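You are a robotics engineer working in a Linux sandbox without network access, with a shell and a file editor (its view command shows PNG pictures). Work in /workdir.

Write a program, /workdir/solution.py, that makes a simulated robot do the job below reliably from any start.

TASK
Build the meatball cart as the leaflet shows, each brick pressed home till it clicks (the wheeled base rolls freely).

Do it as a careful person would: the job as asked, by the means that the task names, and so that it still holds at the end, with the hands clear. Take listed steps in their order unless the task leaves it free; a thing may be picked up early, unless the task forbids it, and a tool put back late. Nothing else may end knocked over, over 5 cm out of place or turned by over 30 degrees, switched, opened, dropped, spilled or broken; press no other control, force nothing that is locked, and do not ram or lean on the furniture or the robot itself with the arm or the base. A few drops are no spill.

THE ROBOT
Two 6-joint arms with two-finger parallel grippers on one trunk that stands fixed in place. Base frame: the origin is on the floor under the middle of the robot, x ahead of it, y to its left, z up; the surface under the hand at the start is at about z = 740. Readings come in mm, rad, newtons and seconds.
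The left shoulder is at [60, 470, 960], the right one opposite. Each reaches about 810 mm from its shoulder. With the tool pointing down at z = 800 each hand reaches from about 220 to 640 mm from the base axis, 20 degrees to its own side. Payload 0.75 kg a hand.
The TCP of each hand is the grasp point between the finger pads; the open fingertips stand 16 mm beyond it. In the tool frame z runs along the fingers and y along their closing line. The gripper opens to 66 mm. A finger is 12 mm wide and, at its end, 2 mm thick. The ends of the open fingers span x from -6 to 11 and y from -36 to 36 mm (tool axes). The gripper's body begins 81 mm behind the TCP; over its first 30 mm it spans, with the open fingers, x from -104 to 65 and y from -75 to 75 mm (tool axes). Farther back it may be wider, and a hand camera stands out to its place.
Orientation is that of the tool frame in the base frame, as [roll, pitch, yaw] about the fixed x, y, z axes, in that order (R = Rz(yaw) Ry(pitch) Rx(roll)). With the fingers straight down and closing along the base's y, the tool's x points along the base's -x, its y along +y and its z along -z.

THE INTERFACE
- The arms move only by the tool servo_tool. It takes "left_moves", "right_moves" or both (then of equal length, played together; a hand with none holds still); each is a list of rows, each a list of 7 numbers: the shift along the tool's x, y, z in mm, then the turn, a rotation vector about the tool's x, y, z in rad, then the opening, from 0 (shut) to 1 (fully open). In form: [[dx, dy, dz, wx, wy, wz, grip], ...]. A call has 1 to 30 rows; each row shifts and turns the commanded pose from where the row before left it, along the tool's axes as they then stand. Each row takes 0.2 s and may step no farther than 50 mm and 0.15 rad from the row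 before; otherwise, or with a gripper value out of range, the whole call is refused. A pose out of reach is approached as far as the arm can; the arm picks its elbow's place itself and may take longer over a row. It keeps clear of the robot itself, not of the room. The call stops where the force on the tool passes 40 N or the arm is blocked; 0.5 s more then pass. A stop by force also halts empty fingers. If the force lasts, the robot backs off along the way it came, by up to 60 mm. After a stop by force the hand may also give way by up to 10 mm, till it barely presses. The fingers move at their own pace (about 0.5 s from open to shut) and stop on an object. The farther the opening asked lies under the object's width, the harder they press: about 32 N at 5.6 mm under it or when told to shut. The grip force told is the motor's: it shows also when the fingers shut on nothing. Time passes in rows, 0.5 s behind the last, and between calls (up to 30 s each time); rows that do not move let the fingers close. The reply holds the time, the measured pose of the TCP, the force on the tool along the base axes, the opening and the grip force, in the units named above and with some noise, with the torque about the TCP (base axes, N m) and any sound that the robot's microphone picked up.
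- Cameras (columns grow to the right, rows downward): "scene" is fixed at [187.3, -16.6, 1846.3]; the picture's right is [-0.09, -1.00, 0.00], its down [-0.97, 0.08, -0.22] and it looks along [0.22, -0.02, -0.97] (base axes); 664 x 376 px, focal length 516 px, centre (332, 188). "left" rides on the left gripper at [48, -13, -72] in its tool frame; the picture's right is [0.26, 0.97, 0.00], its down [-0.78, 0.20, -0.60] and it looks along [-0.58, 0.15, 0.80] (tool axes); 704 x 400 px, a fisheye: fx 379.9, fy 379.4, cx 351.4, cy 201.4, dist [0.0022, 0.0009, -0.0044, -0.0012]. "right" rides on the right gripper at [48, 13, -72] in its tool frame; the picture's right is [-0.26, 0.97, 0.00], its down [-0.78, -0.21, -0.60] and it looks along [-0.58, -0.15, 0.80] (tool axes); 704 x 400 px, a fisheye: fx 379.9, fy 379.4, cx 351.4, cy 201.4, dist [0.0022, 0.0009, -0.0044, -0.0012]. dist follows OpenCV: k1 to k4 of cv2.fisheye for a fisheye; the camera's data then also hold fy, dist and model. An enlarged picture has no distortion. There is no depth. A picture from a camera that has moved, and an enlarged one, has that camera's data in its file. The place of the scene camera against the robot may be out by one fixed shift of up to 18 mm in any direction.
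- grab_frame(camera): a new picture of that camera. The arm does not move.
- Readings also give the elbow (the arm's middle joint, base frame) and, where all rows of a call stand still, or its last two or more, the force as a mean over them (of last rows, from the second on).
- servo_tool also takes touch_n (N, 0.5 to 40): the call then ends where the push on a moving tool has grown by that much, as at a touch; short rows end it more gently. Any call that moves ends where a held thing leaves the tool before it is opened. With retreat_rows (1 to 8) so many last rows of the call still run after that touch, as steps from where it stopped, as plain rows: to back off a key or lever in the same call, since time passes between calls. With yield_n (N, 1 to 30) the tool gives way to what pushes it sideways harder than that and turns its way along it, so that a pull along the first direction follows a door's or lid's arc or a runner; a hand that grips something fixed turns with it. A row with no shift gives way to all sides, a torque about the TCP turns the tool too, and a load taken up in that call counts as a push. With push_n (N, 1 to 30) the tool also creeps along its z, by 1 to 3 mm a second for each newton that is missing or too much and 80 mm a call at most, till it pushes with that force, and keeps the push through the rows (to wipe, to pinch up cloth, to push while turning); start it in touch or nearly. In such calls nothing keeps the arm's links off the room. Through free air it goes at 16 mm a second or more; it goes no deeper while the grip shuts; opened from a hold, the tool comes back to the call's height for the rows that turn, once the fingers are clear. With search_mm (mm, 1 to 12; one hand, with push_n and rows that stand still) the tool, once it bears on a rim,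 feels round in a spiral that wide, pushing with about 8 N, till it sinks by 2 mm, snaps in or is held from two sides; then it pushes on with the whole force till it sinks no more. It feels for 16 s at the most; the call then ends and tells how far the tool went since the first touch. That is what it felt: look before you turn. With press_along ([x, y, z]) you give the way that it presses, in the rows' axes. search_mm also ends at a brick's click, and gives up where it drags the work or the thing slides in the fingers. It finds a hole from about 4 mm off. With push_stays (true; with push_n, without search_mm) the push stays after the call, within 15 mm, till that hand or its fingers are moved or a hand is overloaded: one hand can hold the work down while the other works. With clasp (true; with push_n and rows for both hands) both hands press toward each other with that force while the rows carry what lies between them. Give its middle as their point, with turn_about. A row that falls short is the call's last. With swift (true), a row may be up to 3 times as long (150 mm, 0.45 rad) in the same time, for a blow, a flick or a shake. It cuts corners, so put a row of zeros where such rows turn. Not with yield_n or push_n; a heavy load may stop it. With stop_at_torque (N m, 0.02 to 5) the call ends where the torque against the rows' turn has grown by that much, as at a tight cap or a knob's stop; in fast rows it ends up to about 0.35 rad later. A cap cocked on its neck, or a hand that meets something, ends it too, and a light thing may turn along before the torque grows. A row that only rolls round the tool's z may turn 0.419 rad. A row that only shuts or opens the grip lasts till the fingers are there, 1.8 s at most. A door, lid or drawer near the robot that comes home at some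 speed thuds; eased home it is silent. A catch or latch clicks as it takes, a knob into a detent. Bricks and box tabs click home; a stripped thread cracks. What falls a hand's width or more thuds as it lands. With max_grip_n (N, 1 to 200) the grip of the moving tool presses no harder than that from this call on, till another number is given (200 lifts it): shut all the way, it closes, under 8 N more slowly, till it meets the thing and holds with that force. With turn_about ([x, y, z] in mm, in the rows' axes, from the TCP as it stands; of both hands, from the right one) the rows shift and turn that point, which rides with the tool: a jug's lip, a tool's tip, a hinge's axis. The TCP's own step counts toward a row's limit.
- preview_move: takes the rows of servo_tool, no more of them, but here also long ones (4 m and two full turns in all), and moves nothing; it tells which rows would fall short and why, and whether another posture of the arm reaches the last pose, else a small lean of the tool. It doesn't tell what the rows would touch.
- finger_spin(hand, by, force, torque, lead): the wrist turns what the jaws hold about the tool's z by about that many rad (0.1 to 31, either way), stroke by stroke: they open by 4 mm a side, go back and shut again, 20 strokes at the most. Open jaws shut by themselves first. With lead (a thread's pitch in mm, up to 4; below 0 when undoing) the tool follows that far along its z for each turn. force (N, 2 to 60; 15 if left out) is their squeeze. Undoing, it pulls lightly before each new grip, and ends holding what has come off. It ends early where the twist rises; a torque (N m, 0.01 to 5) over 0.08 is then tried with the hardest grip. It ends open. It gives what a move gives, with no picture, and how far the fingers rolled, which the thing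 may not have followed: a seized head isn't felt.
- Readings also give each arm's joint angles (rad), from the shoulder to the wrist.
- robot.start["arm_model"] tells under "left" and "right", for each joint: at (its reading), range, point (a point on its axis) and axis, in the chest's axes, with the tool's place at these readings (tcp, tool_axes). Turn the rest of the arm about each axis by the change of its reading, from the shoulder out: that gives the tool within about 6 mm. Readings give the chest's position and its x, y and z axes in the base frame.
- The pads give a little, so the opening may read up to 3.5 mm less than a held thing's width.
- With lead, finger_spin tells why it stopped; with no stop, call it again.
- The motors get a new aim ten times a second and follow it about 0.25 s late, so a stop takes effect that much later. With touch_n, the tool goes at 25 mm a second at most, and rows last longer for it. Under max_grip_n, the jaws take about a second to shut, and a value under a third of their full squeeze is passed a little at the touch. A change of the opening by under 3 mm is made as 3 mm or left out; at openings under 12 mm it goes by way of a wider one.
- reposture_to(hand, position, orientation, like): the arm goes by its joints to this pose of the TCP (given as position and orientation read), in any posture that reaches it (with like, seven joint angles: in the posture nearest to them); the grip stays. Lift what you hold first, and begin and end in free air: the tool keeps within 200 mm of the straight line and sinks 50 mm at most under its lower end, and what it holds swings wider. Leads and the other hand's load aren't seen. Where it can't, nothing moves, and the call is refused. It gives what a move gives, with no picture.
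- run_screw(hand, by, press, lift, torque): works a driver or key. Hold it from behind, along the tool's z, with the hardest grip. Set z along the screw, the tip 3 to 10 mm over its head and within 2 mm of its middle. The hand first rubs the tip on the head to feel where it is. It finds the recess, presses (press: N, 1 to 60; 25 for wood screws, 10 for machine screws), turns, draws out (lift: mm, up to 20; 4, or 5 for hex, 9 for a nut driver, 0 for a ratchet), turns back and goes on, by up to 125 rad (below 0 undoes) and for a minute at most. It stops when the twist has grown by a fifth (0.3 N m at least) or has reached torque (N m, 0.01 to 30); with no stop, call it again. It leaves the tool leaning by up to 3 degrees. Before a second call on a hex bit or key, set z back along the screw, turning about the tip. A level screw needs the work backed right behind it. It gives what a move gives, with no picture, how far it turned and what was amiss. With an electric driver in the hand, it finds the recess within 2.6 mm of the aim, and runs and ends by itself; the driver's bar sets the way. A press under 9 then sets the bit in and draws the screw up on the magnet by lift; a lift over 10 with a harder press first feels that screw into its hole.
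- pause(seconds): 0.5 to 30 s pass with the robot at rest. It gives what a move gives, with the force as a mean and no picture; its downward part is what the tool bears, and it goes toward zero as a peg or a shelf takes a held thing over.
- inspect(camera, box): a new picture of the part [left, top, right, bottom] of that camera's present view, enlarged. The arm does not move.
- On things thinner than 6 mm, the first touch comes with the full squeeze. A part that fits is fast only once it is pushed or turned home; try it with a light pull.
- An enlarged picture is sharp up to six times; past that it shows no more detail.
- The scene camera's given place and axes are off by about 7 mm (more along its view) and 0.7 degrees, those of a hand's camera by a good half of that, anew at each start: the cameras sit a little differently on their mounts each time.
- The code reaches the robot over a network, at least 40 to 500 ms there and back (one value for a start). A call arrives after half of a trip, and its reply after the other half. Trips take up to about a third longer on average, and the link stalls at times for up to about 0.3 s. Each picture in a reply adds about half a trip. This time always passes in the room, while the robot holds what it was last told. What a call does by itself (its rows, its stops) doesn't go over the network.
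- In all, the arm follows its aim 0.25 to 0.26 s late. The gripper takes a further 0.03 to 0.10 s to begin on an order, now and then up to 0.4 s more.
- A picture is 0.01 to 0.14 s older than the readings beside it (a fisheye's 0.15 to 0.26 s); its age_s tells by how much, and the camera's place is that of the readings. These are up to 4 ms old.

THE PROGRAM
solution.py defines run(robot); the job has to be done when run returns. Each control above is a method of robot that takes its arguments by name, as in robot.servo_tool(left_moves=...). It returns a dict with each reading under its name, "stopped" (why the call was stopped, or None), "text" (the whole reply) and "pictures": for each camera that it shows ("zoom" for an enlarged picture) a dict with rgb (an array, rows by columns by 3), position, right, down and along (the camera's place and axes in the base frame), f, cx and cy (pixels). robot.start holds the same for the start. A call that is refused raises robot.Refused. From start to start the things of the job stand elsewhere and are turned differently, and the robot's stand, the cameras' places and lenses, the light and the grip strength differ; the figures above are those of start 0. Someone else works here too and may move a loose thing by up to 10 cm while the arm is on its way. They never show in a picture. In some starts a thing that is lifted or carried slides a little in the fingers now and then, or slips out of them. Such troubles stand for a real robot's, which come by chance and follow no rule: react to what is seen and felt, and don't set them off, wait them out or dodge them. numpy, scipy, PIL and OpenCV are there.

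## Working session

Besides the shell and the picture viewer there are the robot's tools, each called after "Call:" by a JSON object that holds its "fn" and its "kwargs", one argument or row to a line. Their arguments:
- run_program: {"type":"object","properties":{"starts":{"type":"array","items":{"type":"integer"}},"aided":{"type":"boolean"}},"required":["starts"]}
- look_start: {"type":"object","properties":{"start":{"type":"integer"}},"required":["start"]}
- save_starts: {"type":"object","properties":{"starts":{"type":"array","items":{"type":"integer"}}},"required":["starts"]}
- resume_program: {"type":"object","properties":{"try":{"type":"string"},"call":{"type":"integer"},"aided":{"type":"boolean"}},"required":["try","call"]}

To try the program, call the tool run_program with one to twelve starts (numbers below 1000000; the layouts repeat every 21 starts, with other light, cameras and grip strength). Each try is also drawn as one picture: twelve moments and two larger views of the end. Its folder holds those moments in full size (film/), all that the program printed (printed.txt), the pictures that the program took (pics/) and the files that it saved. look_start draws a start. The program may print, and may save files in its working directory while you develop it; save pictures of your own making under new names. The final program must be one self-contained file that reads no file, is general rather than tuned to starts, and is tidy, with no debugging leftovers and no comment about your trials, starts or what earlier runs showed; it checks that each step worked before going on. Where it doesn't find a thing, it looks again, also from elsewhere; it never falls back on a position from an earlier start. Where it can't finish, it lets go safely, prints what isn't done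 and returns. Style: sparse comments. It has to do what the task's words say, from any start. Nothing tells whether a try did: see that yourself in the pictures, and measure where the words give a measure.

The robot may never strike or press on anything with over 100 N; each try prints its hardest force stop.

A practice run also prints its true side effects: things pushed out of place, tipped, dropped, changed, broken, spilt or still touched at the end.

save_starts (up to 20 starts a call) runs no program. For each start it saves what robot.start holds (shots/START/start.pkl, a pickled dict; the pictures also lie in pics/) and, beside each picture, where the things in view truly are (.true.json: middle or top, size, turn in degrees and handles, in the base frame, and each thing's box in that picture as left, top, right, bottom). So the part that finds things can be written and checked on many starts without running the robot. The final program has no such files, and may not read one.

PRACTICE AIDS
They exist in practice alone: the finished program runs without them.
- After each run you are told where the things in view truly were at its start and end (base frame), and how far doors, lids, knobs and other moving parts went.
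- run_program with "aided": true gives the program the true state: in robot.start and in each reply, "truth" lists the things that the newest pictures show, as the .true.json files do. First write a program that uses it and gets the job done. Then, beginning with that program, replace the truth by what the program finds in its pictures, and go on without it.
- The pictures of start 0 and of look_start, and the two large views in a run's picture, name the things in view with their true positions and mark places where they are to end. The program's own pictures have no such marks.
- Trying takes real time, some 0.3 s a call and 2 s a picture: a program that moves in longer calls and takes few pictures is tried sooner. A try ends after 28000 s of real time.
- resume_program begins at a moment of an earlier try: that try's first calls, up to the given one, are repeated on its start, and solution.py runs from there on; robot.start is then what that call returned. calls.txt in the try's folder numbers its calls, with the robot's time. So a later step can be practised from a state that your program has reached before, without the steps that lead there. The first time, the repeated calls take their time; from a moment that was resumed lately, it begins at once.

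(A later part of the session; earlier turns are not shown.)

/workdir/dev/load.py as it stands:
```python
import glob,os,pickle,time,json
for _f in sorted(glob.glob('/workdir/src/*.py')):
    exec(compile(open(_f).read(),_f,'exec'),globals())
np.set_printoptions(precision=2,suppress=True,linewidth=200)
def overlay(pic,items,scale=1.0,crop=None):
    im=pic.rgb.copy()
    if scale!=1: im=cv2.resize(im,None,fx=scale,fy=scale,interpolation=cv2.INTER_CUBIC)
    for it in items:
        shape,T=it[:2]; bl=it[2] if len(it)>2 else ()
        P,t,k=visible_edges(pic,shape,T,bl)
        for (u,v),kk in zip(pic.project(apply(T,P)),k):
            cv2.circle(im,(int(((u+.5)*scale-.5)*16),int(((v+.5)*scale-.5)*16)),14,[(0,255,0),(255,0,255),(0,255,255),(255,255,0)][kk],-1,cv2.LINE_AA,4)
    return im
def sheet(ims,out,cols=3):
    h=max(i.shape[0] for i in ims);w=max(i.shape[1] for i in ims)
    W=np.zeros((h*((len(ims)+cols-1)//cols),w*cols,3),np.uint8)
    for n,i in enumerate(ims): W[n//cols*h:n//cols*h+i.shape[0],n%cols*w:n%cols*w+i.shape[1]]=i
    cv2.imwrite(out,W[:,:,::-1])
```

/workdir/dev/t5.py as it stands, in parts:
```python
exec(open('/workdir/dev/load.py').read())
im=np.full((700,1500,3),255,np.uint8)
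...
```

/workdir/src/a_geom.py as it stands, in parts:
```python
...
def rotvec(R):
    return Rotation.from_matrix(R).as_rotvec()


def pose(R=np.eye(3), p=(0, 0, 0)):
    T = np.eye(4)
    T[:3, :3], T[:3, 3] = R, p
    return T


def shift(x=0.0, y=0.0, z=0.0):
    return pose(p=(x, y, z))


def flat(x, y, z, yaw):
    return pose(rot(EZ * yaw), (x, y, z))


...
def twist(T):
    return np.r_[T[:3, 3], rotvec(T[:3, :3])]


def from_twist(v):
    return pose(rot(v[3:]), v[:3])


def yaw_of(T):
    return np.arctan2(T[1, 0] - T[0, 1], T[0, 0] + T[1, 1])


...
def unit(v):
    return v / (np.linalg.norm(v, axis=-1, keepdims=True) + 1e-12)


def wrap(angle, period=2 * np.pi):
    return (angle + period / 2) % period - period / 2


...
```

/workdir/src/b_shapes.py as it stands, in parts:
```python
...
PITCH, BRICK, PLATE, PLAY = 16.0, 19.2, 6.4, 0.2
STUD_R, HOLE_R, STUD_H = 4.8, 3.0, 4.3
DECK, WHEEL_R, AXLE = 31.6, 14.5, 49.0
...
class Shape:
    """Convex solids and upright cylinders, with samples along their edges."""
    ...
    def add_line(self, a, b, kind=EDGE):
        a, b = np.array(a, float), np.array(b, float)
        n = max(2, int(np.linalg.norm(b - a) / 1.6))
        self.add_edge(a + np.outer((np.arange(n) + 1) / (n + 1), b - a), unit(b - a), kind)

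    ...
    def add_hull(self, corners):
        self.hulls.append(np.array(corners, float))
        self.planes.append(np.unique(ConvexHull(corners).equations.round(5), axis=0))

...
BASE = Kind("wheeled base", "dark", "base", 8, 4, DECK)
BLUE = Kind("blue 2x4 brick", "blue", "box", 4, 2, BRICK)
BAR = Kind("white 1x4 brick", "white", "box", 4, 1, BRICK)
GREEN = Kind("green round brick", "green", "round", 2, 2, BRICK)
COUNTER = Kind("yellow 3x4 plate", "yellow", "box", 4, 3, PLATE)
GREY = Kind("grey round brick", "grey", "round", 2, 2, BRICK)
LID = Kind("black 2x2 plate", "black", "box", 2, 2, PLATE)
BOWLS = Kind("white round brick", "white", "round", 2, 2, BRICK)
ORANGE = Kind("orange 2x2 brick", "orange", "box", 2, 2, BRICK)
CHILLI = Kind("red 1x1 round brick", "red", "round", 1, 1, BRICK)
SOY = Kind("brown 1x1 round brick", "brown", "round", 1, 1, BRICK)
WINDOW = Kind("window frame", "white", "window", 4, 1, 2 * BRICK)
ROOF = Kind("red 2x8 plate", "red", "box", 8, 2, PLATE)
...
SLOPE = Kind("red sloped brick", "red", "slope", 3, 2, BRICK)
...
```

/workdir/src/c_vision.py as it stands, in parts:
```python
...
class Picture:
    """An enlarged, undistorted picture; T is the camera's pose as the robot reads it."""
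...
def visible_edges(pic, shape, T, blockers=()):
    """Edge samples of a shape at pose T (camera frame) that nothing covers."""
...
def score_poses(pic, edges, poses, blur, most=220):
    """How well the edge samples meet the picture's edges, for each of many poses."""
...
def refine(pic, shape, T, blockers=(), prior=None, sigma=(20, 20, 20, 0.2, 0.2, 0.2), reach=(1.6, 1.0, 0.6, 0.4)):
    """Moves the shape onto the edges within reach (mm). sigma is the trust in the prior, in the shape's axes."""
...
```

View /tmp/a.png

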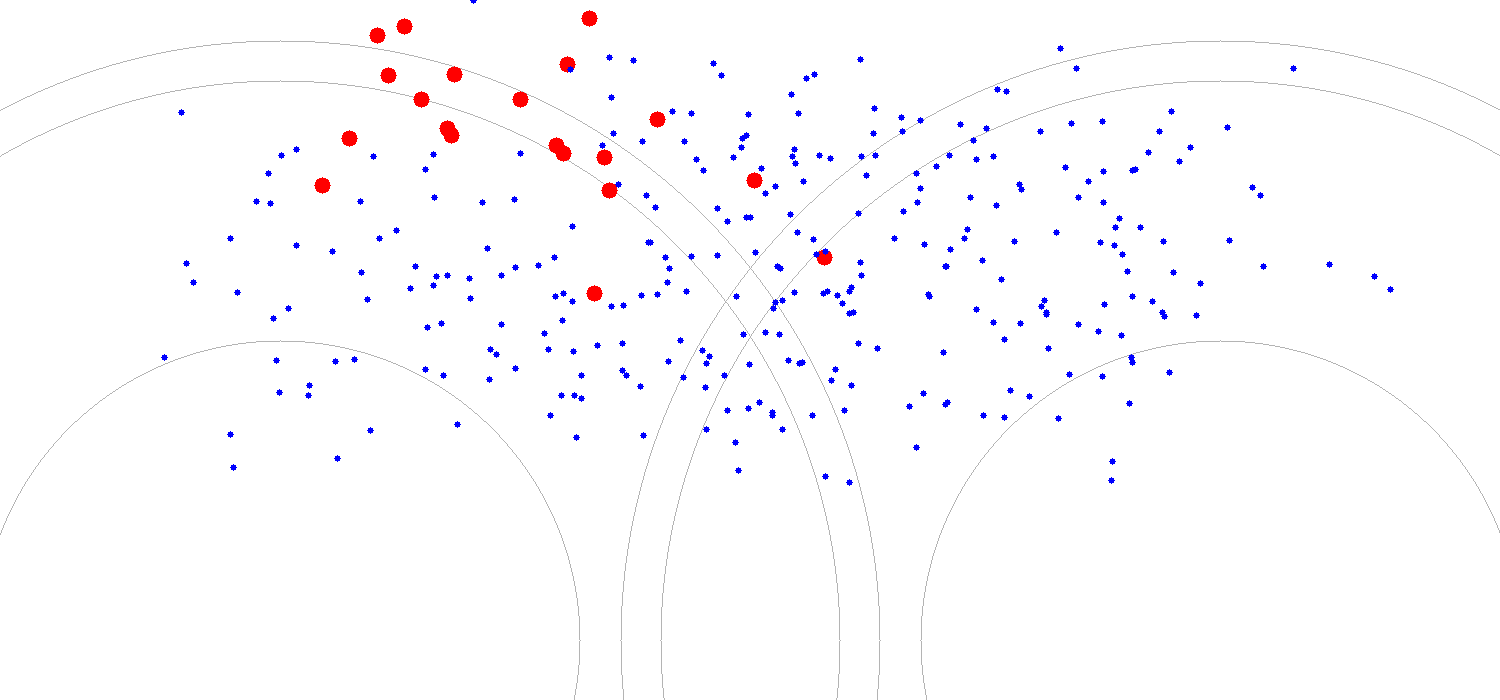

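```bash
cd /workdir; sed -i 's/STUD_R, HOLE_R, STUD_H = 4.8, 3.0, 4.3/STUD_R, HOLE_R, STUD_H = 4.7, 2.75, 4.3/' src/b_shapes.py
cat > src/d_arm.py <<'E'


# ---------------------------------------------------------------- the arms

TABLE = 740.0
OPEN = 66.0
TIPS = shift(4.5, 0, 14.5)
DOWN = rot(EY * np.pi)


def finger_corners(opening, side, length):
    """One finger as a wedge, in the frame of the fingertips."""
    return np.array([(x, side * (opening / 2 + y), -d) for d in (0, length)
                     for x in (5 + 0.183 * d, -5 - 0.371 * d) for y in (0.102 * d, 1.7 + 0.4625 * d)])


def finger_shape(opening):
    shape = Shape()
    for side in (-1, 1):
        c = finger_corners(opening, side, 72)
        shape.add_hull(c)
        for a, b, part in ((0, 2, 1), (0, 2, 1), (2, 6, 0.55), (1, 5, 0.3)):
            shape.add_line(c[a], c[a] + (c[b] - c[a]) * part)
    return shape


class Arm:
    """Kinematics in six angles: azimuth, shoulder, elbow, forearm roll, wrist pitch, tool roll."""

    def __init__(self, model, chest):
        shoulder, elbow, wrist = (np.array(model["point"][i]) for i in (1, 3, 5))
        self.shoulder = shoulder + chest
        self.lengths = [np.linalg.norm(b - a) for a, b in
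                        ((shoulder, elbow), (elbow, wrist), (wrist, np.array(model["tcp"])))]

    def chain(self, q):
        """The tool's pose, and each joint's axis and place."""
        R, p, axes, places = np.eye(3), self.shoulder, [], []
        for angle, axis, length in zip(q, (EZ, EY, EY, EZ, EY, EZ), (0, *self.lengths[:2], 0, self.lengths[2], 0)):
            axes.append(R @ axis)
            places.append(p)
            R = R @ rot(axis * angle)
            p = p + R[:, 2] * length
        return pose(R, p), np.array(axes), np.array(places)

    def wrist(self, T):
        return T[:3, 3] - self.lengths[2] * T[:3, 2] - self.shoulder

    def angles(self, T):
        w, (a, b, _) = self.wrist(T), self.lengths
        bend = np.arccos(np.clip((w @ w - a * a - b * b) / (2 * a * b), -1, 1))
        lean = np.arctan2(np.hypot(w[0], w[1]), w[2]) - np.arctan2(b * np.sin(bend), a + b * np.cos(bend))
        azimuth = np.arctan2(w[1], w[0])
        M = (rot(EZ * azimuth) @ rot(EY * (lean + bend))).T @ T[:3, :3]
        return np.array([azimuth, lean, bend, np.arctan2(M[1, 2], M[0, 2]),
                         np.arccos(np.clip(M[2, 2], -1, 1)), np.arctan2(M[2, 1], -M[2, 0])])

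    def reaches(self, T, reach=578.0):
        q = self.angles(T)
        return (150 < np.linalg.norm(self.wrist(T)) < reach and q[1] < 1.36
                and abs(q[3]) < 1.6 and 0.2 < q[4] < 2.1 and abs(q[5]) < 2.9)

    def polar(self, T):
        """Azimuth, radius and height of the tool, its tilt and its roll: for smooth travel."""
        d = T[:3, 3] - self.shoulder
        azimuth = np.arctan2(d[1], d[0])
        R = rot(-EZ * azimuth) @ T[:3, :3]
        axis = np.cross(-EZ, R[:, 2])
        tilt = unit(axis) * np.arccos(np.clip(-R[2, 2], -1, 1))
        roll = self.angles(T)[5]
        roll += wrap(yaw_of((rot(tilt) @ DOWN).T @ R) - roll)
        return np.array([azimuth, np.hypot(d[0], d[1]), d[2], tilt[0], tilt[1], roll])

    def from_polar(self, v):
        turn = rot(EZ * v[0])
        return pose(turn @ rot((v[3], v[4], 0)) @ DOWN @ rot(EZ * v[5]), self.shoulder + turn @ (v[1], 0, v[2]))
E
cat > dev/xhand.py <<'E'
def rows_between(A,B,step=45,turn=0.14):
    w=rotvec(A[:3,:3].T@B[:3,:3]);d=B[:3,3]-A[:3,3]
    n=int(max(1,np.ceil(np.linalg.norm(d)/step),np.ceil(np.linalg.norm(w)/turn)))
    return [pose(A[:3,:3]@rot(w*t),A[:3,3]+d*t) for t in np.arange(1,n+1)/n]
LOG=[]
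class XHand:
    def __init__(s,robot,side):
        s.robot,s.side=robot,side;s.r=robot.start
        st=robot.start if 'arm_model' in robot.start else pickle.load(open('/workdir/shots/0/start.pkl','rb'))
        s.arm=Arm(st['arm_model'][side],np.array(st['chest position']))
        s.aim=s.read;s.grip=min(1,s.r[side+'_opening']/66);s.fingers=None;s.C=[];s.fix=np.eye(4)
    @property
    def read(s): return pose(Rotation.from_euler('xyz',s.r[s.side+'_orientation']).as_matrix(),s.r[s.side+'_position'])
    @property
    def opening(s): return s.r[s.side+'_opening']
    @property
    def force(s): return np.array(s.r[s.side+'_contact_force'])
    def play(s,Ts,grip=None,**k):
        if grip is not None: s.grip=grip
        rows=[]
        for T in Ts:
            rows.append([float(x) for x in [*twist(inv(s.aim)@T),s.grip]]);s.aim=T
        for i in range(0,len(rows),30):
            s.r=s.robot.servo_tool(**{s.side+'_moves':rows[i:i+30]},**k)
            if s.r['stopped']: print('STOP',s.r['stopped']);break
        if s.r['stopped'] or 'push_n' in k: s.aim=s.read
        LOG.append(dict(kind='move',h=s.side,cmd=s.aim.copy(),opt=k,r={a:b for a,b in s.r.items() if a!='pictures'}))
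        extra={a:b for a,b in s.r.items() if not a.startswith(('left','right','chest')) and a not in('text','time','truth','pictures','stopped')}
        if extra: print('   EXTRA',extra)
        return s.r
    def go(s,T,still=0,step=45,**k): return s.play(rows_between(s.aim,T,step)+[T]*still,**k)
    def travel(s,T,still=1,**k):
        a,b=s.arm.polar(s.aim),s.arm.polar(T);n=1
        while True:
            Ts=[s.arm.from_polar(a+(b-a)*t) for t in np.arange(n+1)/n]
            d=np.array([twist(inv(A)@B) for A,B in zip(Ts,Ts[1:])])
            if np.linalg.norm(d[:,:3],axis=1).max()<46 and np.linalg.norm(d[:,3:],axis=1).max()<.145: break
            n+=1
        return s.play(Ts[1:]+[T]*still,**k)
    def err(s,T):
        X=s.read;return np.r_[T[:3,3]-X[:3,3],np.degrees(rotvec(T[:3,:3]@X[:3,:3].T))]
    def settle(s,T,tol=(.5,.5,.8,.4,.4,.3),n=6,gain=1.0):
        for i in range(n):
            e=s.err(T);print('   settle',i,e)
            if (np.abs(e)<tol).all(): break
            dq=s.arm.angles(T)-s.arm.angles(s.read)
            s.go(s.arm.chain(s.arm.angles(s.aim)+gain*dq)[0])
    def pic(s,box=(150,0,550,400),tag=''):
        p=s.robot.inspect(camera=s.side,box=list(box))['pictures']['zoom']
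        LOG.append(dict(kind='pic',h=s.side,tag=tag,pic=p,r={a:b for a,b in s.r.items() if a!='pictures'}))
        P=Picture(p);s.C.append(twist(inv(s.read)@P.T));P.read=P.T@inv(from_twist(np.mean(s.C,0)));P.opening=s.opening
        return P
    def calibrate(s,pic):
        T0=inv(pic.T)@s.read@TIPS;S=finger_shape(s.opening);e=(S.points,S.tangents,S.kinds)
        S.planes=[]
        g=np.arange(-13.5,13.6,1.5)
        H=np.array([T0@shift(x,y,z) for x in g for y in g for z in g]);sc=score_poses(pic,e,H,3.0)
        f=max((refine(pic,S,H[i],prior=T0,sigma=(9,9,9,.01,.01,.01),reach=(2,1.6,1,.6,.4)) for i in np.argsort(-sc)[:5]),key=lambda f:f.support)
        s.fingers=f.T;print('fingers',f.support,twist(inv(T0)@f.T))
    def cam(s,pic): return s.fix@pic.read@TIPS@inv(s.fingers)
    def block(s,pic): return [(finger_shape(pic.opening),s.fingers,0.6)]
    def find(s,pic,shape,W,span=20,zs=(-10,0,10),ya=(-.08,-.04,0,.04,.08),extra=(),top=20,step=2):
        T=inv(s.cam(pic))@W;bl=s.block(pic)+list(extra)
        e=visible_edges(pic,shape,T,bl);ray=unit(inv(T)[:3,3]-[0,0,top]);g=np.arange(-span,span+.1,step)
        H=np.array([T@flat(x+ray[0]*z,y+ray[1]*z,ray[2]*z,a) for x in g for y in g for z in zs for a in ya])
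        sc=score_poses(pic,e,H,3.0,150)
        fits=[refine(pic,shape,H[i],bl,prior=H[i],sigma=(9,9,9,.05,.05,.1),reach=(2.5,2,1.6,1,.6,.4)) for i in np.argsort(-sc)[:5]]
        f=max(fits,key=lambda f:f.count);LOG[-1].setdefault('fits',[]).append((f.T,f.support,f.cover))
        print('   find',round(f.support,2),f.count,(s.cam(pic)@f.T)[:3,3],np.degrees(rotvec((s.cam(pic)@f.T)[:3,:3]@W[:3,:3].T)))
        return f
def save_log(**k): pickle.dump(dict(log=LOG,**k),open('log.pkl','wb'))
KINDS={'dark grey wheeled base':BASE,'blue two-by-four brick':BLUE,'white one-by-four brick':BAR,'light green round brick':GREEN,'yellow three-by-four building plate':COUNTER,'grey round brick':GREY,'black two-by-two building plate':LID,'orange two-by-two brick':ORANGE,'white round brick':BOWLS,'red round brick':CHILLI,'brown round brick':SOY,'white one-by-four window frame':WINDOW,'red two-by-eight building plate':ROOF,'red two-by-three sloped brick':SLOPE}
def truth(start):
    seen={}
    for c in ['scene','left','right']:
        for t in json.load(open(f'/workdir/shots/{start}/pics/000_{c}.true.json'))['things']: seen[(t['name'],tuple(t['centre']))]=t
    return [(KINDS[t['name']],flat(*t['centre'][:2],740,np.radians(t['yaw']))) for t in seen.values()]
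E
cat > solution.py <<'E'
exec(open('/workdir/dev/load.py').read()); exec(open('/workdir/dev/xhand.py').read())
def run(robot):
    try: main(robot)
    finally: save_log(fingers={h.side:h.fingers for h in H})
H=[]
def main(robot):
    L,R=XHand(robot,'left'),XHand(robot,'right');H.extend([L,R])
    tr=truth(18)
    rng=np.random.default_rng(1)
    R.travel(R.arm.from_polar([-.2,380,0,0,0,0]))
    for h in (L,R):
        h.calibrate(h.pic(tag='fingers'))
        for n,(k,W) in enumerate(tr):
            d=W[:2,3]-h.arm.shoulder[:2]
            if np.linalg.norm(d)>(600 if h is L else 520): continue
            for rep in range(10 if k is BASE else 3):
                for tries in range(200):
                    az=np.arctan2(d[1],d[0])
                    X=h.arm.from_polar([az,400,0,rng.normal(0,.15),-abs(rng.normal(0,.25))+.05,rng.uniform(-1.6,1.6)])
                    look=X[:3,:3]@unit(np.array([-.36,0,.93]))
                    p=W[:3,3]+[0,0,k.height]-look*rng.uniform(135,190)
                    X[:3,3]=p-X[:3,:3]@[48,0,-72]
                    if h.arm.reaches(X) and X[2,3]>820 and X[0,3]>250: break
                else: continue
                h.travel(X,still=3)
                pic=h.pic(tag=f'{n}')
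                print(h.side,k.name);h.find(pic,k.shape,W,top=k.height,span=26)
        h.travel(h.arm.from_polar([.2 if h is L else -.2,380,0,0,0,0]))
E
python3 - <<'E'
exec(open('/workdir/dev/load.py').read()); exec(open('/workdir/dev/xhand.py').read())
class Rb: start=pickle.load(open('/workdir/shots/18/start.pkl','rb'))
for s in('left','right'):
    h=XHand(Rb,s);q=h.arm.angles(h.read);print(q,Rb.start[s+'_joint angles'],np.abs(h.arm.chain(q)[0]-h.read).max(),h.arm.polar(h.read),np.abs(h.arm.from_polar(h.arm.polar(h.read))-h.read).max(),h.arm.lengths)
for k,W in truth(18): print(k.name,W[:2,3],np.degrees(yaw_of(W)).round(),np.linalg.norm(W[:2,3]-[60,470]).round())
E
```

```text
[-0.41  0.41  1.26 -0.    1.49 -0.41] [0.408, 0.213, 0.0, 1.456, 0.002, 1.489, 0.405] 5.684341886080802e-14 [ -0.41 417.65  51.6   -0.     0.01  -0.41] 9.808126533172867e-13 [np.float64(305.9054755966294), np.float64(299.9514794095872), np.float64(199.82164547415778)]
[ 0.95  0.7   0.75 -0.    1.71  0.95] [0.949, 0.501, 0.0, 0.948, 0.0, 1.712, 0.946] 5.684341886080802e-14 [  0.95 490.43  71.4   -0.     0.02   0.95] 8.453203415026422e-13 [np.float64(305.84945643240894), np.float64(299.9977333247703), np.float64(199.7361759922323)]
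wheeled base [407. 156.] -76.0 468.0
blue 2x4 brick [271.  44.] 149.0 475.0
blue 2x4 brick [455. 454.] -25.0 395.0
white 1x4 brick [503. 316.] 105.0 469.0
green round brick [288. -22.] 113.0 542.0
yellow 3x4 plate [ 324. -352.] 168.0 863.0
yellow 3x4 plate [343. 586.] -101.0 306.0
grey round brick [ 534. -186.] -175.0 809.0
black 2x2 plate [ 391. -226.] 134.0 771.0
orange 2x2 brick [543.  17.] -99.0 662.0
white round brick [ 459. -264.] -68.0 835.0
red 1x1 round brick [418. 557.] -128.0 368.0
brown 1x1 round brick [305. 189.] 147.0 373.0
window frame [434. 335.] -12.0 398.0
window frame [ 239. -362.] -46.0 851.0
red 2x8 plate [408. -44.] -60.0 621.0
```

Call:
{"fn": "run_program", "kwargs": {
  "starts": [18]
}}

```text
start 18: the program ran to its end; ended at 174 s after 103 calls; force stops 0; side effects: none; picture: runs/006_start18/film.png
truly, at the start (base frame, mm): dark grey wheeled base middle [407.0, 156.0, 758.0], turned -76.0 degrees; blue two-by-four brick middle [271.0, 44.0, 752.0], turned 149.0 degrees; blue two-by-four brick middle [455.0, 454.0, 752.0], turned -25.0 degrees; white one-by-four brick middle [503.0, 316.0, 752.0], turned 105.0 degrees; light green round brick middle [288.0, -22.0, 752.0], turned 113.0 degrees; yellow three-by-four building plate middle [324.0, -352.0, 745.0], turned 168.0 degrees; yellow three-by-four building plate middle [343.0, 586.0, 745.0], turned -101.0 degrees; grey round brick middle [534.0, -186.0, 752.0], turned -175.0 degrees; black two-by-two building plate middle [391.0, -226.0, 745.0], turned 134.0 degrees; orange two-by-two brick middle [543.0, 17.0, 752.0], turned -99.0 degrees; white round brick middle [459.0, -264.0, 752.0], turned -68.0 degrees; red round brick middle [418.0, 557.0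, 752.0], turned -128.0 degrees; brown round brick middle [305.0, 189.0, 752.0], turned 147.0 degrees; white one-by-four window frame middle [434.0, 335.0, 761.0], turned -12.0 degrees; white one-by-four window frame middle [239.0, -362.0, 761.0], turned -46.0 degrees; red two-by-eight building plate middle [408.0, -44.0, 745.0], turned -60.0 degrees
truly, at the end (base frame, mm): dark grey wheeled base middle [407.0, 156.0, 758.0], turned -76.0 degrees; blue two-by-four brick middle [271.0, 44.0, 752.0], turned 149.0 degrees; blue two-by-four brick middle [455.0, 454.0, 752.0], turned -25.0 degrees; white one-by-four brick middle [503.0, 316.0, 752.0], turned 105.0 degrees; light green round brick middle [288.0, -22.0, 752.0], turned 113.0 degrees; yellow three-by-four building plate middle [324.0, -352.0, 745.0], turned 168.0 degrees; yellow three-by-four building plate middle [343.0, 586.0, 745.0], turned -101.0 degrees; grey round brick middle [534.0, -186.0, 752.0], turned -175.0 degrees; black two-by-two building plate middle [391.0, -226.0, 745.0], turned 134.0 degrees; orange two-by-two brick middle [543.0, 17.0, 752.0], turned -99.0 degrees; white round brick middle [459.0, -264.0, 752.0], turned -68.0 degrees; red round brick middle [418.0, 557.0, 752.0], turned -128.0 degrees; brown round brick middle [305.0, 189.0, 752.0], turned 147.0 degrees; white one-by-four window frame middle [434.0, 335.0, 761.0], turned -12.0 degrees; white one-by-four window frame middle [239.0, -362.0, 761.0], turned -46.0 degrees; red two-by-eight building plate middle [408.0, -44.0, 745.0], turned -60.0 degrees
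2.38 -14.93 734.22] [ 1.17 -0.55  2.19]
left green round brick
   find 0.94 101 [297.14 -13.81 740.9 ] [ 1.82 -1.88  2.98]
left green round brick
   find 0.88 94 [294.36 -15.96 740.05] [ 1.59 -1.21  2.68]
left yellow 3x4 plate
   find 0.92 263 [337.92 586.42 740.67] [1.35 2.22 1.25]
left yellow 3x4 plate
   find 0.95 275 [337.73 581.28 738.72] [0.12 2.09 0.97]
left yellow 3x4 plate
   find 0.93 267 [341.27 588.62 743.03] [2.18 0.5  1.43]
left red 1x1 round brick
   find 0.76 43 [418.49 561.83 741.12] [1.45 0.54 4.59]
left red 1x1 round brick
   find 0.79 45 [415.03 555.17 738.02] [0.98 0.89 4.59]
left red 1x1 round brick
   find 0.85 49 [414.02 556.57 735.32] [ 0.74  0.32 -4.58]
left brown 1x1 round brick
   find 0.92 48 [312.09 191.25 738.12] [ 0.57 -1.04 -2.29]
left brown 1x1 round brick
   find 0.89 51 [307.56 197.83 733.12] [ 0.53 -0.15 -2.29]
left brown 1x1 round brick
   find 0.8 46 [308.52 198.04 737.83] [ 1.   -0.48 -2.29]
left window frame
   find 0.95 185 [430.19 338.8  739.56] [2.18 1.15 1.14]
left window frame
   find 0.76 162 [427.56 335.25 737.65] [0.94 1.71 0.6 ]
left window frame
   find 0.75 159 [435.18 343.28 740.99] [ 2.54 -0.23  1.57]
fingers 0.959822898135505 [ 2.67 -0.64 -2.16 -0.   -0.01 -0.01]
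right green round brick
   find 0.87 90 [290.08 -23.84 735.11] [-1.22 -2.14  1.62]
right green round brick
   find 0.91 96 [291.99 -23.01 738.91] [-1.31 -1.93  1.48]
right green round brick
   find 0.93 97 [294.25 -22.86 740.47] [-1.23 -2.05  1.05]
right yellow 3x4 plate
   find 0.93 268 [ 323.84 -353.92  739.87] [-1.77 -0.2   1.37]
right yellow 3x4 plate
   find 0.93 272 [ 325.82 -357.07  740.77] [-1.9  -0.55  1.21]
right yellow 3x4 plate
   find 0.95 275 [ 323.93 -358.51  739.27] [-2.31 -0.43  1.05]
right black 2x2 plate
   find 0.88 120 [ 392.01 -227.84  738.33] [-1.37 -0.88  1.39]
right black 2x2 plate
   find 0.95 128 [ 395.67 -225.46  741.13] [-1.38 -1.94  1.14]
right black 2x2 plate
   find 0.8 108 [ 387.21 -227.62  736.42] [-0.96  0.32  1.58]
right white round brick
   find 0.9 97 [ 462.25 -269.38  741.17] [-1.9  -1.03  1.28]
right white round brick
   find 0.9 97 [ 459.68 -267.33  740.74] [-2.26 -0.84  1.36]
right white round brick
   find 0.91 96 [ 460.27 -267.01  740.36] [-1.86 -0.75  1.62]
right window frame
   find 0.81 172 [ 237.68 -370.2   738.94] [-2.07  0.19  1.98]
right window frame
   find 0.78 165 [ 236.39 -370.76  738.58] [-2.09  0.29  1.93]
right window frame
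   find 0.81 169 [ 237.74 -369.63  738.86] [-2.04  0.2   1.94]
```

```bash
cd /workdir; cat > dev/t6.py <<'E'
exec(open('/workdir/dev/load.py').read()); exec(open('/workdir/dev/xhand.py').read())
D=pickle.load(open('runs/006_start18/log.pkl','rb'));tr=truth(18)
obs={'left':[],'right':[]}
for h in obs:
    ps=[l for l in D['log'] if l['kind']=='pic' and l['h']==h]
    rd=lambda r:pose(Rotation.from_euler('xyz',r[h+'_orientation']).as_matrix(),r[h+'_position'])
    Cs=np.array([twist(inv(rd(l['r']))@Picture(l['pic']).T) for l in ps]);C=from_twist(Cs.mean(0));print(Cs.std(0)*[1,1,1,1e3,1e3,1e3])
    st=pickle.load(open('shots/18/start.pkl','rb'));arm=Arm(st['arm_model'][h],np.array(st['chest position']))
    for i,l in enumerate(D['log']):
        if l['kind']=='pic' and l['h']==h and 'fits' in l:
            T,sup,cov=l['fits'][0];k,W=tr[int(l['tag'])]
            q=arm.angles(Picture(l['pic']).T@inv(C));lag=arm.angles(D['log'][i-1]['cmd'])-q
            if sup>.7: obs[h].append((int(l['tag']),k,W,q,inv(D['fingers'][h])@T,cov,lag))
    O=obs[h];ids=sorted({o[0] for o in O})
    def grav(q):
        X,A,P=arm.chain(q);out=np.zeros(6)
        bodies=[(1,.8,(P[1]+P[2])/2+.2*(P[2]-P[1])),(2,.7,(P[2]+P[4])/2),(5,.9,P[4]+.5*(X[:3,3]-P[4]))]
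        for j in range(6):
            for last,m,c in bodies:
                if j<=last: out[j]+=m*9.81e-3*A[j]@np.cross(c-P[j],-EZ)
        return out
    G=[grav(o[3]) for o in O]
    for name,use in dict(off=[1,0,0,0],grav=[1,1,0,0],gravlag=[1,1,1,0],tool=[1,1,0,1],all=[1,1,1,1]).items():
        def res(x,raw=False):
            r=[]
            for (n,k,W,q,T,cov,lag),g in zip(O,G):
                dq=x[:6]+use[1]*x[6:12]*g+use[2]*x[12:18]*np.tanh(lag/.002)
                X=arm.chain(q+dq)[0]@TIPS@from_twist(use[3]*x[18:24])@T
                p=x[24+3*ids.index(n):][:3]
                e=twist(inv(W@flat(p[0],p[1],0,p[2]))@X)
                if k.nx==1: e[5]=0
                r.append(e if raw else np.linalg.solve(np.linalg.cholesky(cov*.3+np.diag([.3,.3,.3,.001,.001,.001])**2),e))
            if raw: return np.array(r)
            return np.r_[np.concatenate(r),x[:6]/.05,x[6:12]/.02,x[12:18]/.01,x[18:21]/1,x[21:24]/.01,x[24:]/np.tile([.4,.4,.007],len(ids))]
        s=least_squares(res,np.zeros(24+3*len(ids)),x_scale='jac',max_nfev=8);x=s.x
        print(h,name,len(O),'cost',round(s.cost),'rms',res(x,True).std(0)*[1,1,1,57,57,57]);print('    ',x[:6]*1e3,x[6:12]*1e3*use[1],x[12:18]*1e3*use[2],x[18:24]*[1,1,1,1e3,1e3,1e3]*use[3])
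E
python3 dev/t6.py
```

```text
[0.38 0.28 0.18 0.85 0.87 0.74]
left off 34 cost 4274 rms [1.78 2.48 1.9  1.19 0.97 0.37]
     [ -4.52  -1.64  -2.05 -12.34  -7.06  15.63] [-0.  0. -0.  0. -0. -0.] [ 0. -0. -0. -0. -0.  0.] [ 0.  0.  0. -0.  0. -0.]
left grav 34 cost 4198 rms [1.78 2.46 1.87 1.19 0.96 0.37]
     [ -4.53  -0.7   -1.34 -12.52  -6.17  15.79] [  0.    -0.09  -0.44   0.03 -17.52   0.  ] [-0. -0. -0.  0.  0.  0.] [-0. -0. -0.  0. -0.  0.]
left gravlag 34 cost 3720 rms [1.7  2.19 1.88 1.15 0.96 0.39]
     [ -4.37  -0.68  -1.34 -11.66  -6.07  15.81] [ -0.    -0.09  -0.45   6.57 -16.15   0.  ] [ 0.61 -0.14 -0.04  6.02  1.81  5.57] [ 0. -0. -0. -0. -0. -0.]
left tool 34 cost 3376 rms [1.72 2.36 1.83 1.06 0.77 0.35]
     [ -3.72  -0.75  -1.08 -12.95  -5.4   11.77] [ -0.    -0.1   -0.35   5.91 -17.93  -0.  ] [-0.  0.  0. -0.  0. -0.] [-0.4   0.15  0.42  9.53 -7.22 11.7 ]
left all 34 cost 2888 rms [1.67 2.   1.83 1.02 0.79 0.36]
     [ -3.62  -0.72  -1.08 -12.07  -5.26  11.88] [ -0.    -0.1   -0.36  12.31 -16.27   0.  ] [ 1.16 -0.04  0.19  6.01  2.32  4.61] [-0.45  0.12  0.41  9.27 -7.29 11.81]
[0.52 0.21 0.78 2.26 1.38 0.61]
right off 15 cost 193 rms [0.69 0.75 1.03 0.49 0.53 0.08]
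     [-6.43 -1.54  1.11 33.54 -4.8  -5.77] [-0. -0. -0.  0. -0. -0.] [-0.  0. -0.  0. -0.  0.] [-0.  0.  0. -0.  0. -0.]
right grav 15 cost 187 rms [0.64 0.77 0.98 0.52 0.52 0.08]
     [-6.35 -0.74  0.71 33.43 -5.16 -5.9 ] [ 0.   -0.2   0.35  2.41 -6.49  0.  ] [-0. -0.  0.  0.  0. -0.] [-0. -0.  0. -0. -0.  0.]
right gravlag 15 cost 161 rms [0.54 0.67 0.85 0.51 0.46 0.19]
     [-6.76 -1.02  0.68 31.65 -5.52 -2.69] [-0.   -0.07  0.46  7.31 -8.82  0.  ] [ 0.37 -0.9   0.33 -5.    0.36 -8.56] [ 0. -0.  0.  0.  0. -0.]
right tool 15 cost 130 rms [0.37 0.6  0.97 0.57 0.51 0.1 ]
     [-6.72 -1.56  0.54 33.12 -2.3  -3.42] [ 0.   -0.21  0.36 16.07  4.72  0.  ] [ 0. -0.  0.  0. -0.  0.] [-0.64  0.08  0.74  0.71 -8.02 -3.17]
right all 15 cost 118 rms [0.31 0.54 0.88 0.56 0.47 0.17]
     [-6.85 -1.69  0.52 31.98 -2.97 -1.69] [-0.   -0.11  0.44 16.48  1.91  0.  ] [ 0.43 -0.71  0.18 -3.48  0.63 -7.22] [-0.6  -0.01  0.65  1.12 -6.78 -1.56]
```

```bash
cd /workdir; cat > dev/t7.py <<'E'
src=open('/workdir/dev/t6.py').read().split("    for name,use in")[0]
src+='''
    for (n,k,W,q,T,cov,lag),g in zip(O,G):
        if k.nx==1: continue
        X=W@inv(T)@inv(TIPS);Xr=arm.chain(q)[0]
        print(h,k.name[:8],'q',q,'dq',((arm.angles(X)-q)*1e3).round(0),'tool',(twist(inv(Xr)@X)*[1,1,1,1e3,1e3,1e3]).round(1),'lag',(lag*1e3).round(0))
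'''
exec(src)
E
python3 dev/t7.py
```

```text
[0.38 0.28 0.18 0.85 0.87 0.74]
left wheeled  q [-0.82  0.53  1.58  0.09  0.88 -1.27] dq [ 15.  -9.  12. -57. -25.  87.] tool [ 1.8 -1.9 -0.7 33.8 31.6 36.2] lag [  1.  10.  -6. -10.   3.   6.]
left wheeled  q [-0.8   0.67  1.44  0.18  0.98  0.89] dq [ 12.  -8.  13. -60. -28.  86.] tool [ -4.5  -2.    0.3  12.2 -52.   40.7] lag [  3.   4.  -4. -10.  -0.   3.]
left wheeled  q [-0.75  0.67  1.41  0.08  1.04  0.76] dq [ 12.  -8.  16. -60. -31.  87.] tool [ -4.2  -2.5   0.4  19.5 -52.6  43.5] lag [  3.   6.  -6. -13.   4.   6.]
left wheeled  q [-0.69  0.71  1.36 -0.11  1.09 -0.52] dq [ 12.  -8.  16. -54. -28.  84.] tool [ 0.2 -4.3 -0.6 52.6  1.6 45.7] lag [  4.   5.  -0. -12.  -1.   2.]
left wheeled  q [-0.75  0.71  1.38  0.02  1.02 -0.97] dq [ 13.  -9.  16. -55. -29.  85.] tool [ 1.8 -2.9 -0.  45.2 23.5 42.7] lag [-1.  6.  8. -9. -7.  3.]
left wheeled  q [-0.74  0.63  1.43  0.01  1.08 -0.05] dq [ 12.  -8.  12. -57. -25.  85.] tool [ -1.6  -4.4  -0.6  49.7 -20.1  44.6] lag [  1. -17.   3.  -7.   3.   2.]
left wheeled  q [-0.45  0.58  1.81 -0.93  0.64  1.16] dq [ 13.  -0.   4. -70. -11. 101.] tool [ -6.1   3.7  -2.1  -0.7 -43.5  32.3] lag [ 1.  8. 10. -8. -3.  2.]
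left wheeled  q [-0.78  0.69  1.36  0.04  1.09 -1.29] dq [ 13. -11.  19. -54. -30.  83.] tool [ 3.2 -1.8 -0.1 35.8 37.4 45.1] lag [-3.  7. -7. -6.  6. -4.]
left wheeled  q [-0.69  0.54  1.88 -0.24  0.28  1.59] dq [ 11.  -2.   3. -91. -16. 120.] tool [  0.1   3.7  -0.9 -18.3 -18.8  22.6] lag [  2. -14.   6. -32.  -5.  29.]
left wheeled  q [-0.71  0.48  1.82 -0.16  0.5  -1.24] dq [ 13.  -5.   9. -64. -23.  94.] tool [-1.1 -2.6 -1.  28.3 15.7 24.5] lag [ -1. -18.  -2.  -7.   7.  -2.]
left blue 2x4 q [-1.01  0.61  1.53 -0.23  0.92 -0.54] dq [  1. -11.  10. -44. -23.  61.] tool [ 1.1 -6.8 -2.5 42.  -4.1 32.9] lag [ -3.   8.  -4. -17.  -2.   8.]
left blue 2x4 q [-1.09  0.81  1.3   0.    1.07  0.82] dq [  7.  -3.  -0. -58.  -9.  77.] tool [ -6.8  -2.9  -1.7  23.7 -46.9  42. ] lag [ -2.   0.  -4. -17.  -0.   8.]
left blue 2x4 q [-1.15  0.69  1.55  0.16  0.76  0.77] dq [  6.  -9.   9. -59. -22.  77.] tool [ -5.5  -2.1  -2.1  11.6 -43.6  27.9] lag [ -2. -23.   3. -18.  -6.   9.]
left blue 2x4 q [-0.18  0.47  1.76  0.15  0.86 -1.56] dq [ 22.  -7.  13. -52. -24.  87.] tool [-0.2  0.5  0.9 18.2 37.5 30.8] lag [  3. -14.   9.   7.   2. -10.]
left blue 2x4 q [-0.14  0.59  1.66  0.16  0.95 -0.28] dq [ 16.  -8.  16. -44. -29.  78.] tool [  0.5  -1.4   1.3  40.7 -10.   36.5] lag [4. 1. 2. 8. 0. 1.]
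left blue 2x4 q [-0.02  0.48  1.74 -0.    0.92  0.72] dq [ 18.  -4.   7. -52. -17.  86.] tool [ -1.9   0.1  -0.1  19.1 -39.   35.8] lag [  2. -20.  10.  10.  -1.  -3.]
left white 1x q [-0.34  0.61  1.5   0.03  0.96  0.43] dq [ 16.   1.   0. -57. -13.  80.] tool [ -2.9  -0.8   0.6  35.2 -30.2  30.8] lag [ 3.  9. -4.  3.  2. -3.]
left white 1x q [-0.18  0.67  1.41 -0.28  1.09  0.24] dq [ 14.  -1.   6. -51. -18.  76.] tool [ -3.8  -1.6  -0.8  39.2 -28.6  37.1] lag [ 4.  5.  0. -2.  2. -1.]
left white 1x q [-0.28  0.64  1.52 -0.17  0.87 -1.37] dq [ 17.  -0.   5. -51. -16.  77.] tool [-0.8 -2.6 -0.  22.2 31.8 27. ] lag [ -1. -22.  10.   2.  -3.  -4.]
left green ro q [-1.07  0.7   1.45 -0.09  0.68  1.36] dq [  3.  -3. -10. -48.   5.  71.] tool [ -5.6   3.3  -3.6  -3.  -31.2  31.6] lag [ -1.  -0.  -5. -18.  -1.   9.]
left green ro q [-1.22  0.95  0.92  0.14  1.29 -1.05] dq [  3. -17.  27. -42. -36.  64.] tool [ 4.8 -4.2 -1.1 43.3 20.7 49.9] lag [ -3.  -8.   7. -16.  -6.  -1.]
left green ro q [-1.22  0.91  1.12  0.18  1.03 -1.24] dq [  3. -14.  24. -36. -37.  61.] tool [ 4.3 -3.1 -1.1 36.9 19.6 40.8] lag [  2. -31.  10. -14.  -6.   2.]
left yellow 3 q [ 0.43  0.34  2.03 -0.04  0.81  0.8 ] dq [ 27.  -3.  10. -52. -28.  88.] tool [ -1.    2.3   0.8   9.1 -43.2  24.5] lag [  6. -13.   8.  16.  -3. -11.]
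left yellow 3 q [ 0.52  0.18  2.26 -0.24  0.57  0.75] dq [ 33.   1.   5. -64. -22. 105.] tool [ -1.7   5.4  -0.1   3.8 -36.   17.8] lag [ 13. -14.   9.  11.  -5.  -3.]
left yellow 3 q [ 0.14  0.25  2.11  0.25  0.79 -1.4 ] dq [ 32.  -3.   5. -53. -20.  92.] tool [-1.   0.4  1.6 20.4 34.1 23.7] lag [  1.   8.  -4.  17.   9. -11.]
left window f q [-0.32  0.44  1.89 -0.09  0.63  0.1 ] dq [ 21.  -6.  17. -73. -34.  96.] tool [ -1.8   0.7   0.1  32.1 -31.2  15.4] lag [ 5.  2.  4. -3. -1.  2.]
left window f q [-0.24  0.33  2.02 -0.39  0.53 -0.74] dq [ 16.  -6.  12. -55. -25.  77.] tool [-3.5 -1.6 -1.2 32.6 -4.1 13.8] lag [  6. -12.   7.   1.  -2.  -4.]
left window f q [-0.38  0.44  1.75  0.1   0.89  0.76] dq [ 17.  -5.  11. -58. -22.  77.] tool [ -2.2  -1.7   0.8  19.6 -42.3  23.8] lag [-1.  7. -1.  4.  2.  5.]
[0.52 0.21 0.78 2.26 1.38 0.61]
right green ro q [ 1.07  0.67  1.54  0.07  0.69 -0.39] dq [-16.  -2.  -9.  57.  15. -20.] tool [ -2.1  -0.7  -3.  -31.9 -10.7  37.9] lag [ -5.  10. -14.   7.   7.  -7.]
right green ro q [ 1.19  0.73  1.44 -0.24  0.82 -0.1 ] dq [-12.  -5.   3.  49.  -6. -13.] tool [ -0.    1.1  -0.9 -32.9 -10.   33.3] lag [-1.  6. -7.  5.  3. -6.]
right green ro q [ 1.22  0.86  1.12 -0.19  1.19  1.71] dq [-14. -11.  14.  45. -13. -12.] tool [ 1.3 -1.7 -0.4 -1.5 42.9 18.4] lag [ 2.  8. -9.  7.  7. -0.]
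right yellow 3 q [0.36 0.2  2.23 0.22 0.61 1.33] dq [-26.  -1.   7.  58.  -7. -48.] tool [ -1.2   0.2   0.  -12.3  27.3  26.1] lag [ -1. -16.   1. -29.  15.  22.]
right yellow 3 q [ 0.42  0.19  2.17  0.01  0.79 -0.02] dq [-17.   1.   4.  48.  -8. -31.] tool [ -0.3   2.1   1.  -33.9  -4.9  20.8] lag [  3.  -3. -10. -17.  10.   9.]
right yellow 3 q [ 0.3   0.2   2.15  0.12  0.81 -0.83] dq [-22.   3.   1.  56.  -4. -43.] tool [ -2.4   0.6   0.3 -25.3 -32.2  17.3] lag [ -4.   6. -12. -18.   9.  11.]
right black 2x q [0.64 0.42 1.9  0.03 0.65 0.32] dq [-14.  -3.  -1.  42.   4. -18.] tool [ -0.6   0.1  -1.5 -22.7   6.   28.8] lag [  7.   9.  -6. -21.  -1.  21.]
right black 2x q [ 0.82  0.43  1.93 -0.47  0.64  0.2 ] dq [-22.  -6.  -1.  71.  -1. -54.] tool [  2.4   0.   -0.3 -37.8   5.9  25.1] lag [ 4.  5.  9. -6.  3.  1.]
right black 2x q [0.44 0.5  1.87 0.52 0.69 0.29] dq [ -7.  -8.   4.  23. -10.   1.] tool [ -2.4   2.   -2.8 -19.5  -9.9  24.1] lag [ -0.   3.  -4. -17.   0.  15.]
right white ro q [ 0.51  0.63  1.49 -0.1   1.01 -0.91] dq [-11.   1.   0.  44.  -3. -12.] tool [ -2.    1.6   0.9 -22.1 -29.7  22.9] lag [  3.   9. -11. -16.  10.   5.]
right white ro q [0.48 0.68 1.49 0.03 0.94 0.69] dq [-20.   0.   3.  52.  -7. -25.] tool [ -0.8   0.    0.5 -34.6  22.2  25.1] lag [ -1.   2.   9. -15.  -2.   7.]
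right white ro q [ 0.48  0.65  1.6  -0.02  0.79 -1.02] dq [-13.  -1.   3.  47.  -6. -14.] tool [ -0.8   0.4   0.4 -13.4 -28.6  31.8] lag [ -1. -18.   6. -11.   1.  -0.]
right window f q [ 0.23  0.1   2.29  0.28  0.89 -1.79] dq [-17.  -5.   9.  51. -11. -23.] tool [ -3.4  -1.3  -0.1  19.1 -37.5  27.3] lag [ -3. -15.   7. -20.   9.  13.]
right window f q [ 0.17  0.02  2.33  0.3   0.9  -1.66] dq [-17.  -3.   8.  50. -10. -22.] tool [ -3.7  -1.5  -0.   14.1 -39.5  27. ] lag [ -1. -10.   4. -21.   8.  23.]
right window f q [ 0.23  0.04  2.34  0.3   0.83 -1.97] dq [-18.  -6.  10.  51. -10. -25.] tool [ -2.7  -1.6  -0.1  24.6 -31.4  28.8] lag [  5.   3.   3. -24.   5.  19.]
```

```bash
cd /workdir; cat > dev/t7.py <<'E'
src=open('/workdir/dev/t6.py').read().split("    for name,use in")[0]
src+='''
    qm=np.mean([o[3] for o in O],0)
    for name,use in dict(off=[0,0,0,0,0],grav=[1,0,0,0,0],lag=[0,1,0,0,0],tool=[0,0,1,0,0],base=[0,0,0,1,0],gain=[0,0,0,0,1],gainbase=[0,0,0,1,1],gaingrav=[1,0,0,0,1],all=[1,1,1,1,1]).items():
        def res(x,raw=False):
            r=[]
            for (n,k,W,q,T,cov,lag),g in zip(O,G):
                dq=x[:6]+use[0]*x[6:12]*g+use[1]*x[12:18]*np.tanh(lag/.002)+use[4]*x[30:36]*(q-qm)
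                X=shift(*arm.shoulder)@from_twist(use[3]*x[24:30])@shift(*-arm.shoulder)@arm.chain(q+dq)[0]@TIPS@from_twist(use[2]*x[18:24])@T
                p=x[36+3*ids.index(n):][:3]
                e=twist(inv(W@flat(p[0],p[1],0,p[2]))@X)
                if k.nx==1: e[5]=0
                r.append(e if raw else np.linalg.solve(np.linalg.cholesky(cov*.3+np.diag([.3,.3,.3,.001,.001,.001])**2),e))
            if raw: return np.array(r)
            return np.r_[np.concatenate(r),x[:6]/.08,x[6:12]/.02,x[12:18]/.01,x[18:21]/1,x[21:24]/.01,x[24:27]/5,x[27:30]/.01,x[30:36]/.02,x[36:]/np.tile([.4,.4,.007],len(ids))]
        x=np.zeros(36+3*len(ids))
        for it in range(3):
            r=res(x);Jm=np.array([(res(x+1e-5*e)-r)/1e-5 for e in np.eye(len(x))]).T;x=x-np.linalg.lstsq(Jm,r,rcond=None)[0]
        print(h,name,len(O),'cost',round((res(x)**2).sum()/2),'rms',res(x,True).std(0)*[1,1,1,57,57,57]);print('    ',x[:6]*1e3,*[x[6*i+6:6*i+12]*(1e3 if i not in(2,3) else np.array([1,1,1,1e3,1e3,1e3])) for i in range(5) if use[i]])
'''
exec(src)
E
python3 dev/t7.py
```

```text
[0.38 0.28 0.18 0.85 0.87 0.74]
left off 34 cost 633 rms [0.85 0.82 1.5  0.46 0.43 0.1 ]
     [ 11.86  -5.28   6.64 -51.33 -19.11  67.75]
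left grav 34 cost 602 rms [0.79 0.83 1.52 0.46 0.41 0.11]
     [ 11.66   1.24  -4.61 -51.06 -20.06  67.55] [-0.   -1.04  4.07 -7.67 -7.76 -0.  ]
left lag 34 cost 561 rms [0.86 0.88 1.46 0.47 0.4  0.11]
     [ 10.95  -5.26   6.51 -48.76 -18.93  66.94] [0.52 0.63 0.31 4.46 0.94 1.6 ]
left tool 34 cost 418 rms [0.75 0.78 1.47 0.51 0.4  0.08]
     [ 10.95 -11.61  10.64 -49.67 -18.63  67.21] [-0.85  0.43  2.14  3.45 -3.27  0.86]
left base 34 cost 254 rms [0.78 0.77 1.31 0.52 0.41 0.09]
     [ 13.92  -4.04 -11.   -48.57  -9.07  75.75] [-4.56  1.91 -1.95 -1.31  7.72  0.22]
left gain 34 cost 444 rms [0.79 0.83 1.51 0.47 0.41 0.1 ]
     [ 12.38  -5.26   7.11 -51.03 -18.86  68.22] [ 10.03 -14.02  -9.27   5.17  -6.03   1.96]
left gainbase 34 cost 233 rms [0.77 0.77 1.2  0.52 0.42 0.05]
     [ 14.16 -11.43  -3.96 -47.8  -10.77  75.81] [-3.21  1.07 -2.66 -1.21  9.37  0.22] [ 2.64  3.05 -3.28  3.68 -4.44  0.94]
left gaingrav 34 cost 399 rms [0.82 0.86 1.52 0.49 0.4  0.1 ]
     [ 12.65   3.     5.36 -51.36 -18.08  71.87] [  0.    -1.32   0.88  -0.38 -29.52   0.  ] [ 11.29 -13.27 -15.72   5.24 -23.48   1.78]
left all 34 cost 84 rms [0.61 0.53 1.16 0.52 0.4  0.04]
     [ 12.83 -15.64  -4.18 -47.01 -12.44  73.64] [-0.    1.12  0.78 -8.2  -1.68  0.  ] [0.02 0.18 0.07 0.1  0.11 0.17] [-0.92  0.2   1.63  1.59 -3.41  1.06] [-2.88  1.48 -0.32 -2.41  7.63  0.2 ] [ 4.38 -1.71  0.76 -3.3  -0.78  0.49]
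[0.52 0.21 0.78 2.26 1.38 0.61]
right off 15 cost 103 rms [0.64 0.47 0.95 0.34 0.29 0.06]
     [-13.65  -6.58   9.21  46.15 -11.32 -16.48]
right grav 15 cost 88 rms [0.58 0.53 0.87 0.39 0.27 0.08]
     [-14.2   -0.7    4.58  47.17 -11.47 -20.17] [  0.    -0.86   1.44  -6.9  -12.59   0.  ]
right lag 15 cost 88 rms [0.66 0.46 0.8  0.34 0.27 0.09]
     [-13.99  -5.55   8.69  46.98 -11.23 -16.74] [-0.55 -1.34 -0.01  0.23  0.22 -3.55]
right tool 15 cost 48 rms [0.15 0.25 0.83 0.31 0.28 0.06]
     [-14.15  -8.76  10.38  46.51  -9.67 -19.23] [-1.2  -0.23  0.84 -1.5  -0.26 -0.2 ]
right base 15 cost 64 rms [0.62 0.49 0.54 0.3  0.34 0.07]
     [-14.17  -7.69   6.33  44.7   -9.85 -21.16] [ 0.24 -0.96 -0.03  3.89  7.04 -0.22]
right gain 15 cost 83 rms [0.53 0.58 0.89 0.35 0.26 0.07]
     [-14.44  -4.6    7.37  47.19 -10.   -20.27] [ 2.07 -6.63 -0.77  1.5   8.5   0.89]
right gainbase 15 cost 59 rms [0.53 0.54 0.5  0.28 0.32 0.08]
     [-14.18 -12.41  13.17  43.79  -9.89 -20.51] [ 2.15  0.17 -0.22  4.75  6.8  -0.22] [ 4.9   4.34  0.15 -1.22  5.94  1.3 ]
right gaingrav 15 cost 71 rms [0.51 0.51 0.89 0.29 0.26 0.07]
     [-14.97  -4.46  41.73  47.45  -8.74 -21.7 ] [  0.     0.12 -12.67 -35.67  19.6    0.  ] [  3.37  -5.38  -7.09 -12.89  17.59   1.02]
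right all 15 cost 17 rms [0.13 0.24 0.4  0.25 0.33 0.1 ]
     [-13.83 -13.89   7.57  45.3   -7.43 -17.82] [ 0.    0.79  0.15 -3.36 -0.29  0.  ] [-0.06 -0.47 -0.01  0.47  0.09 -3.37] [-1.31 -0.02  0.25  0.38  1.83 -0.27] [ 0.49 -1.23 -0.75  3.99  5.38 -0.22] [ 3.3  -1.89 -0.06  0.42 -0.06  0.53]
```

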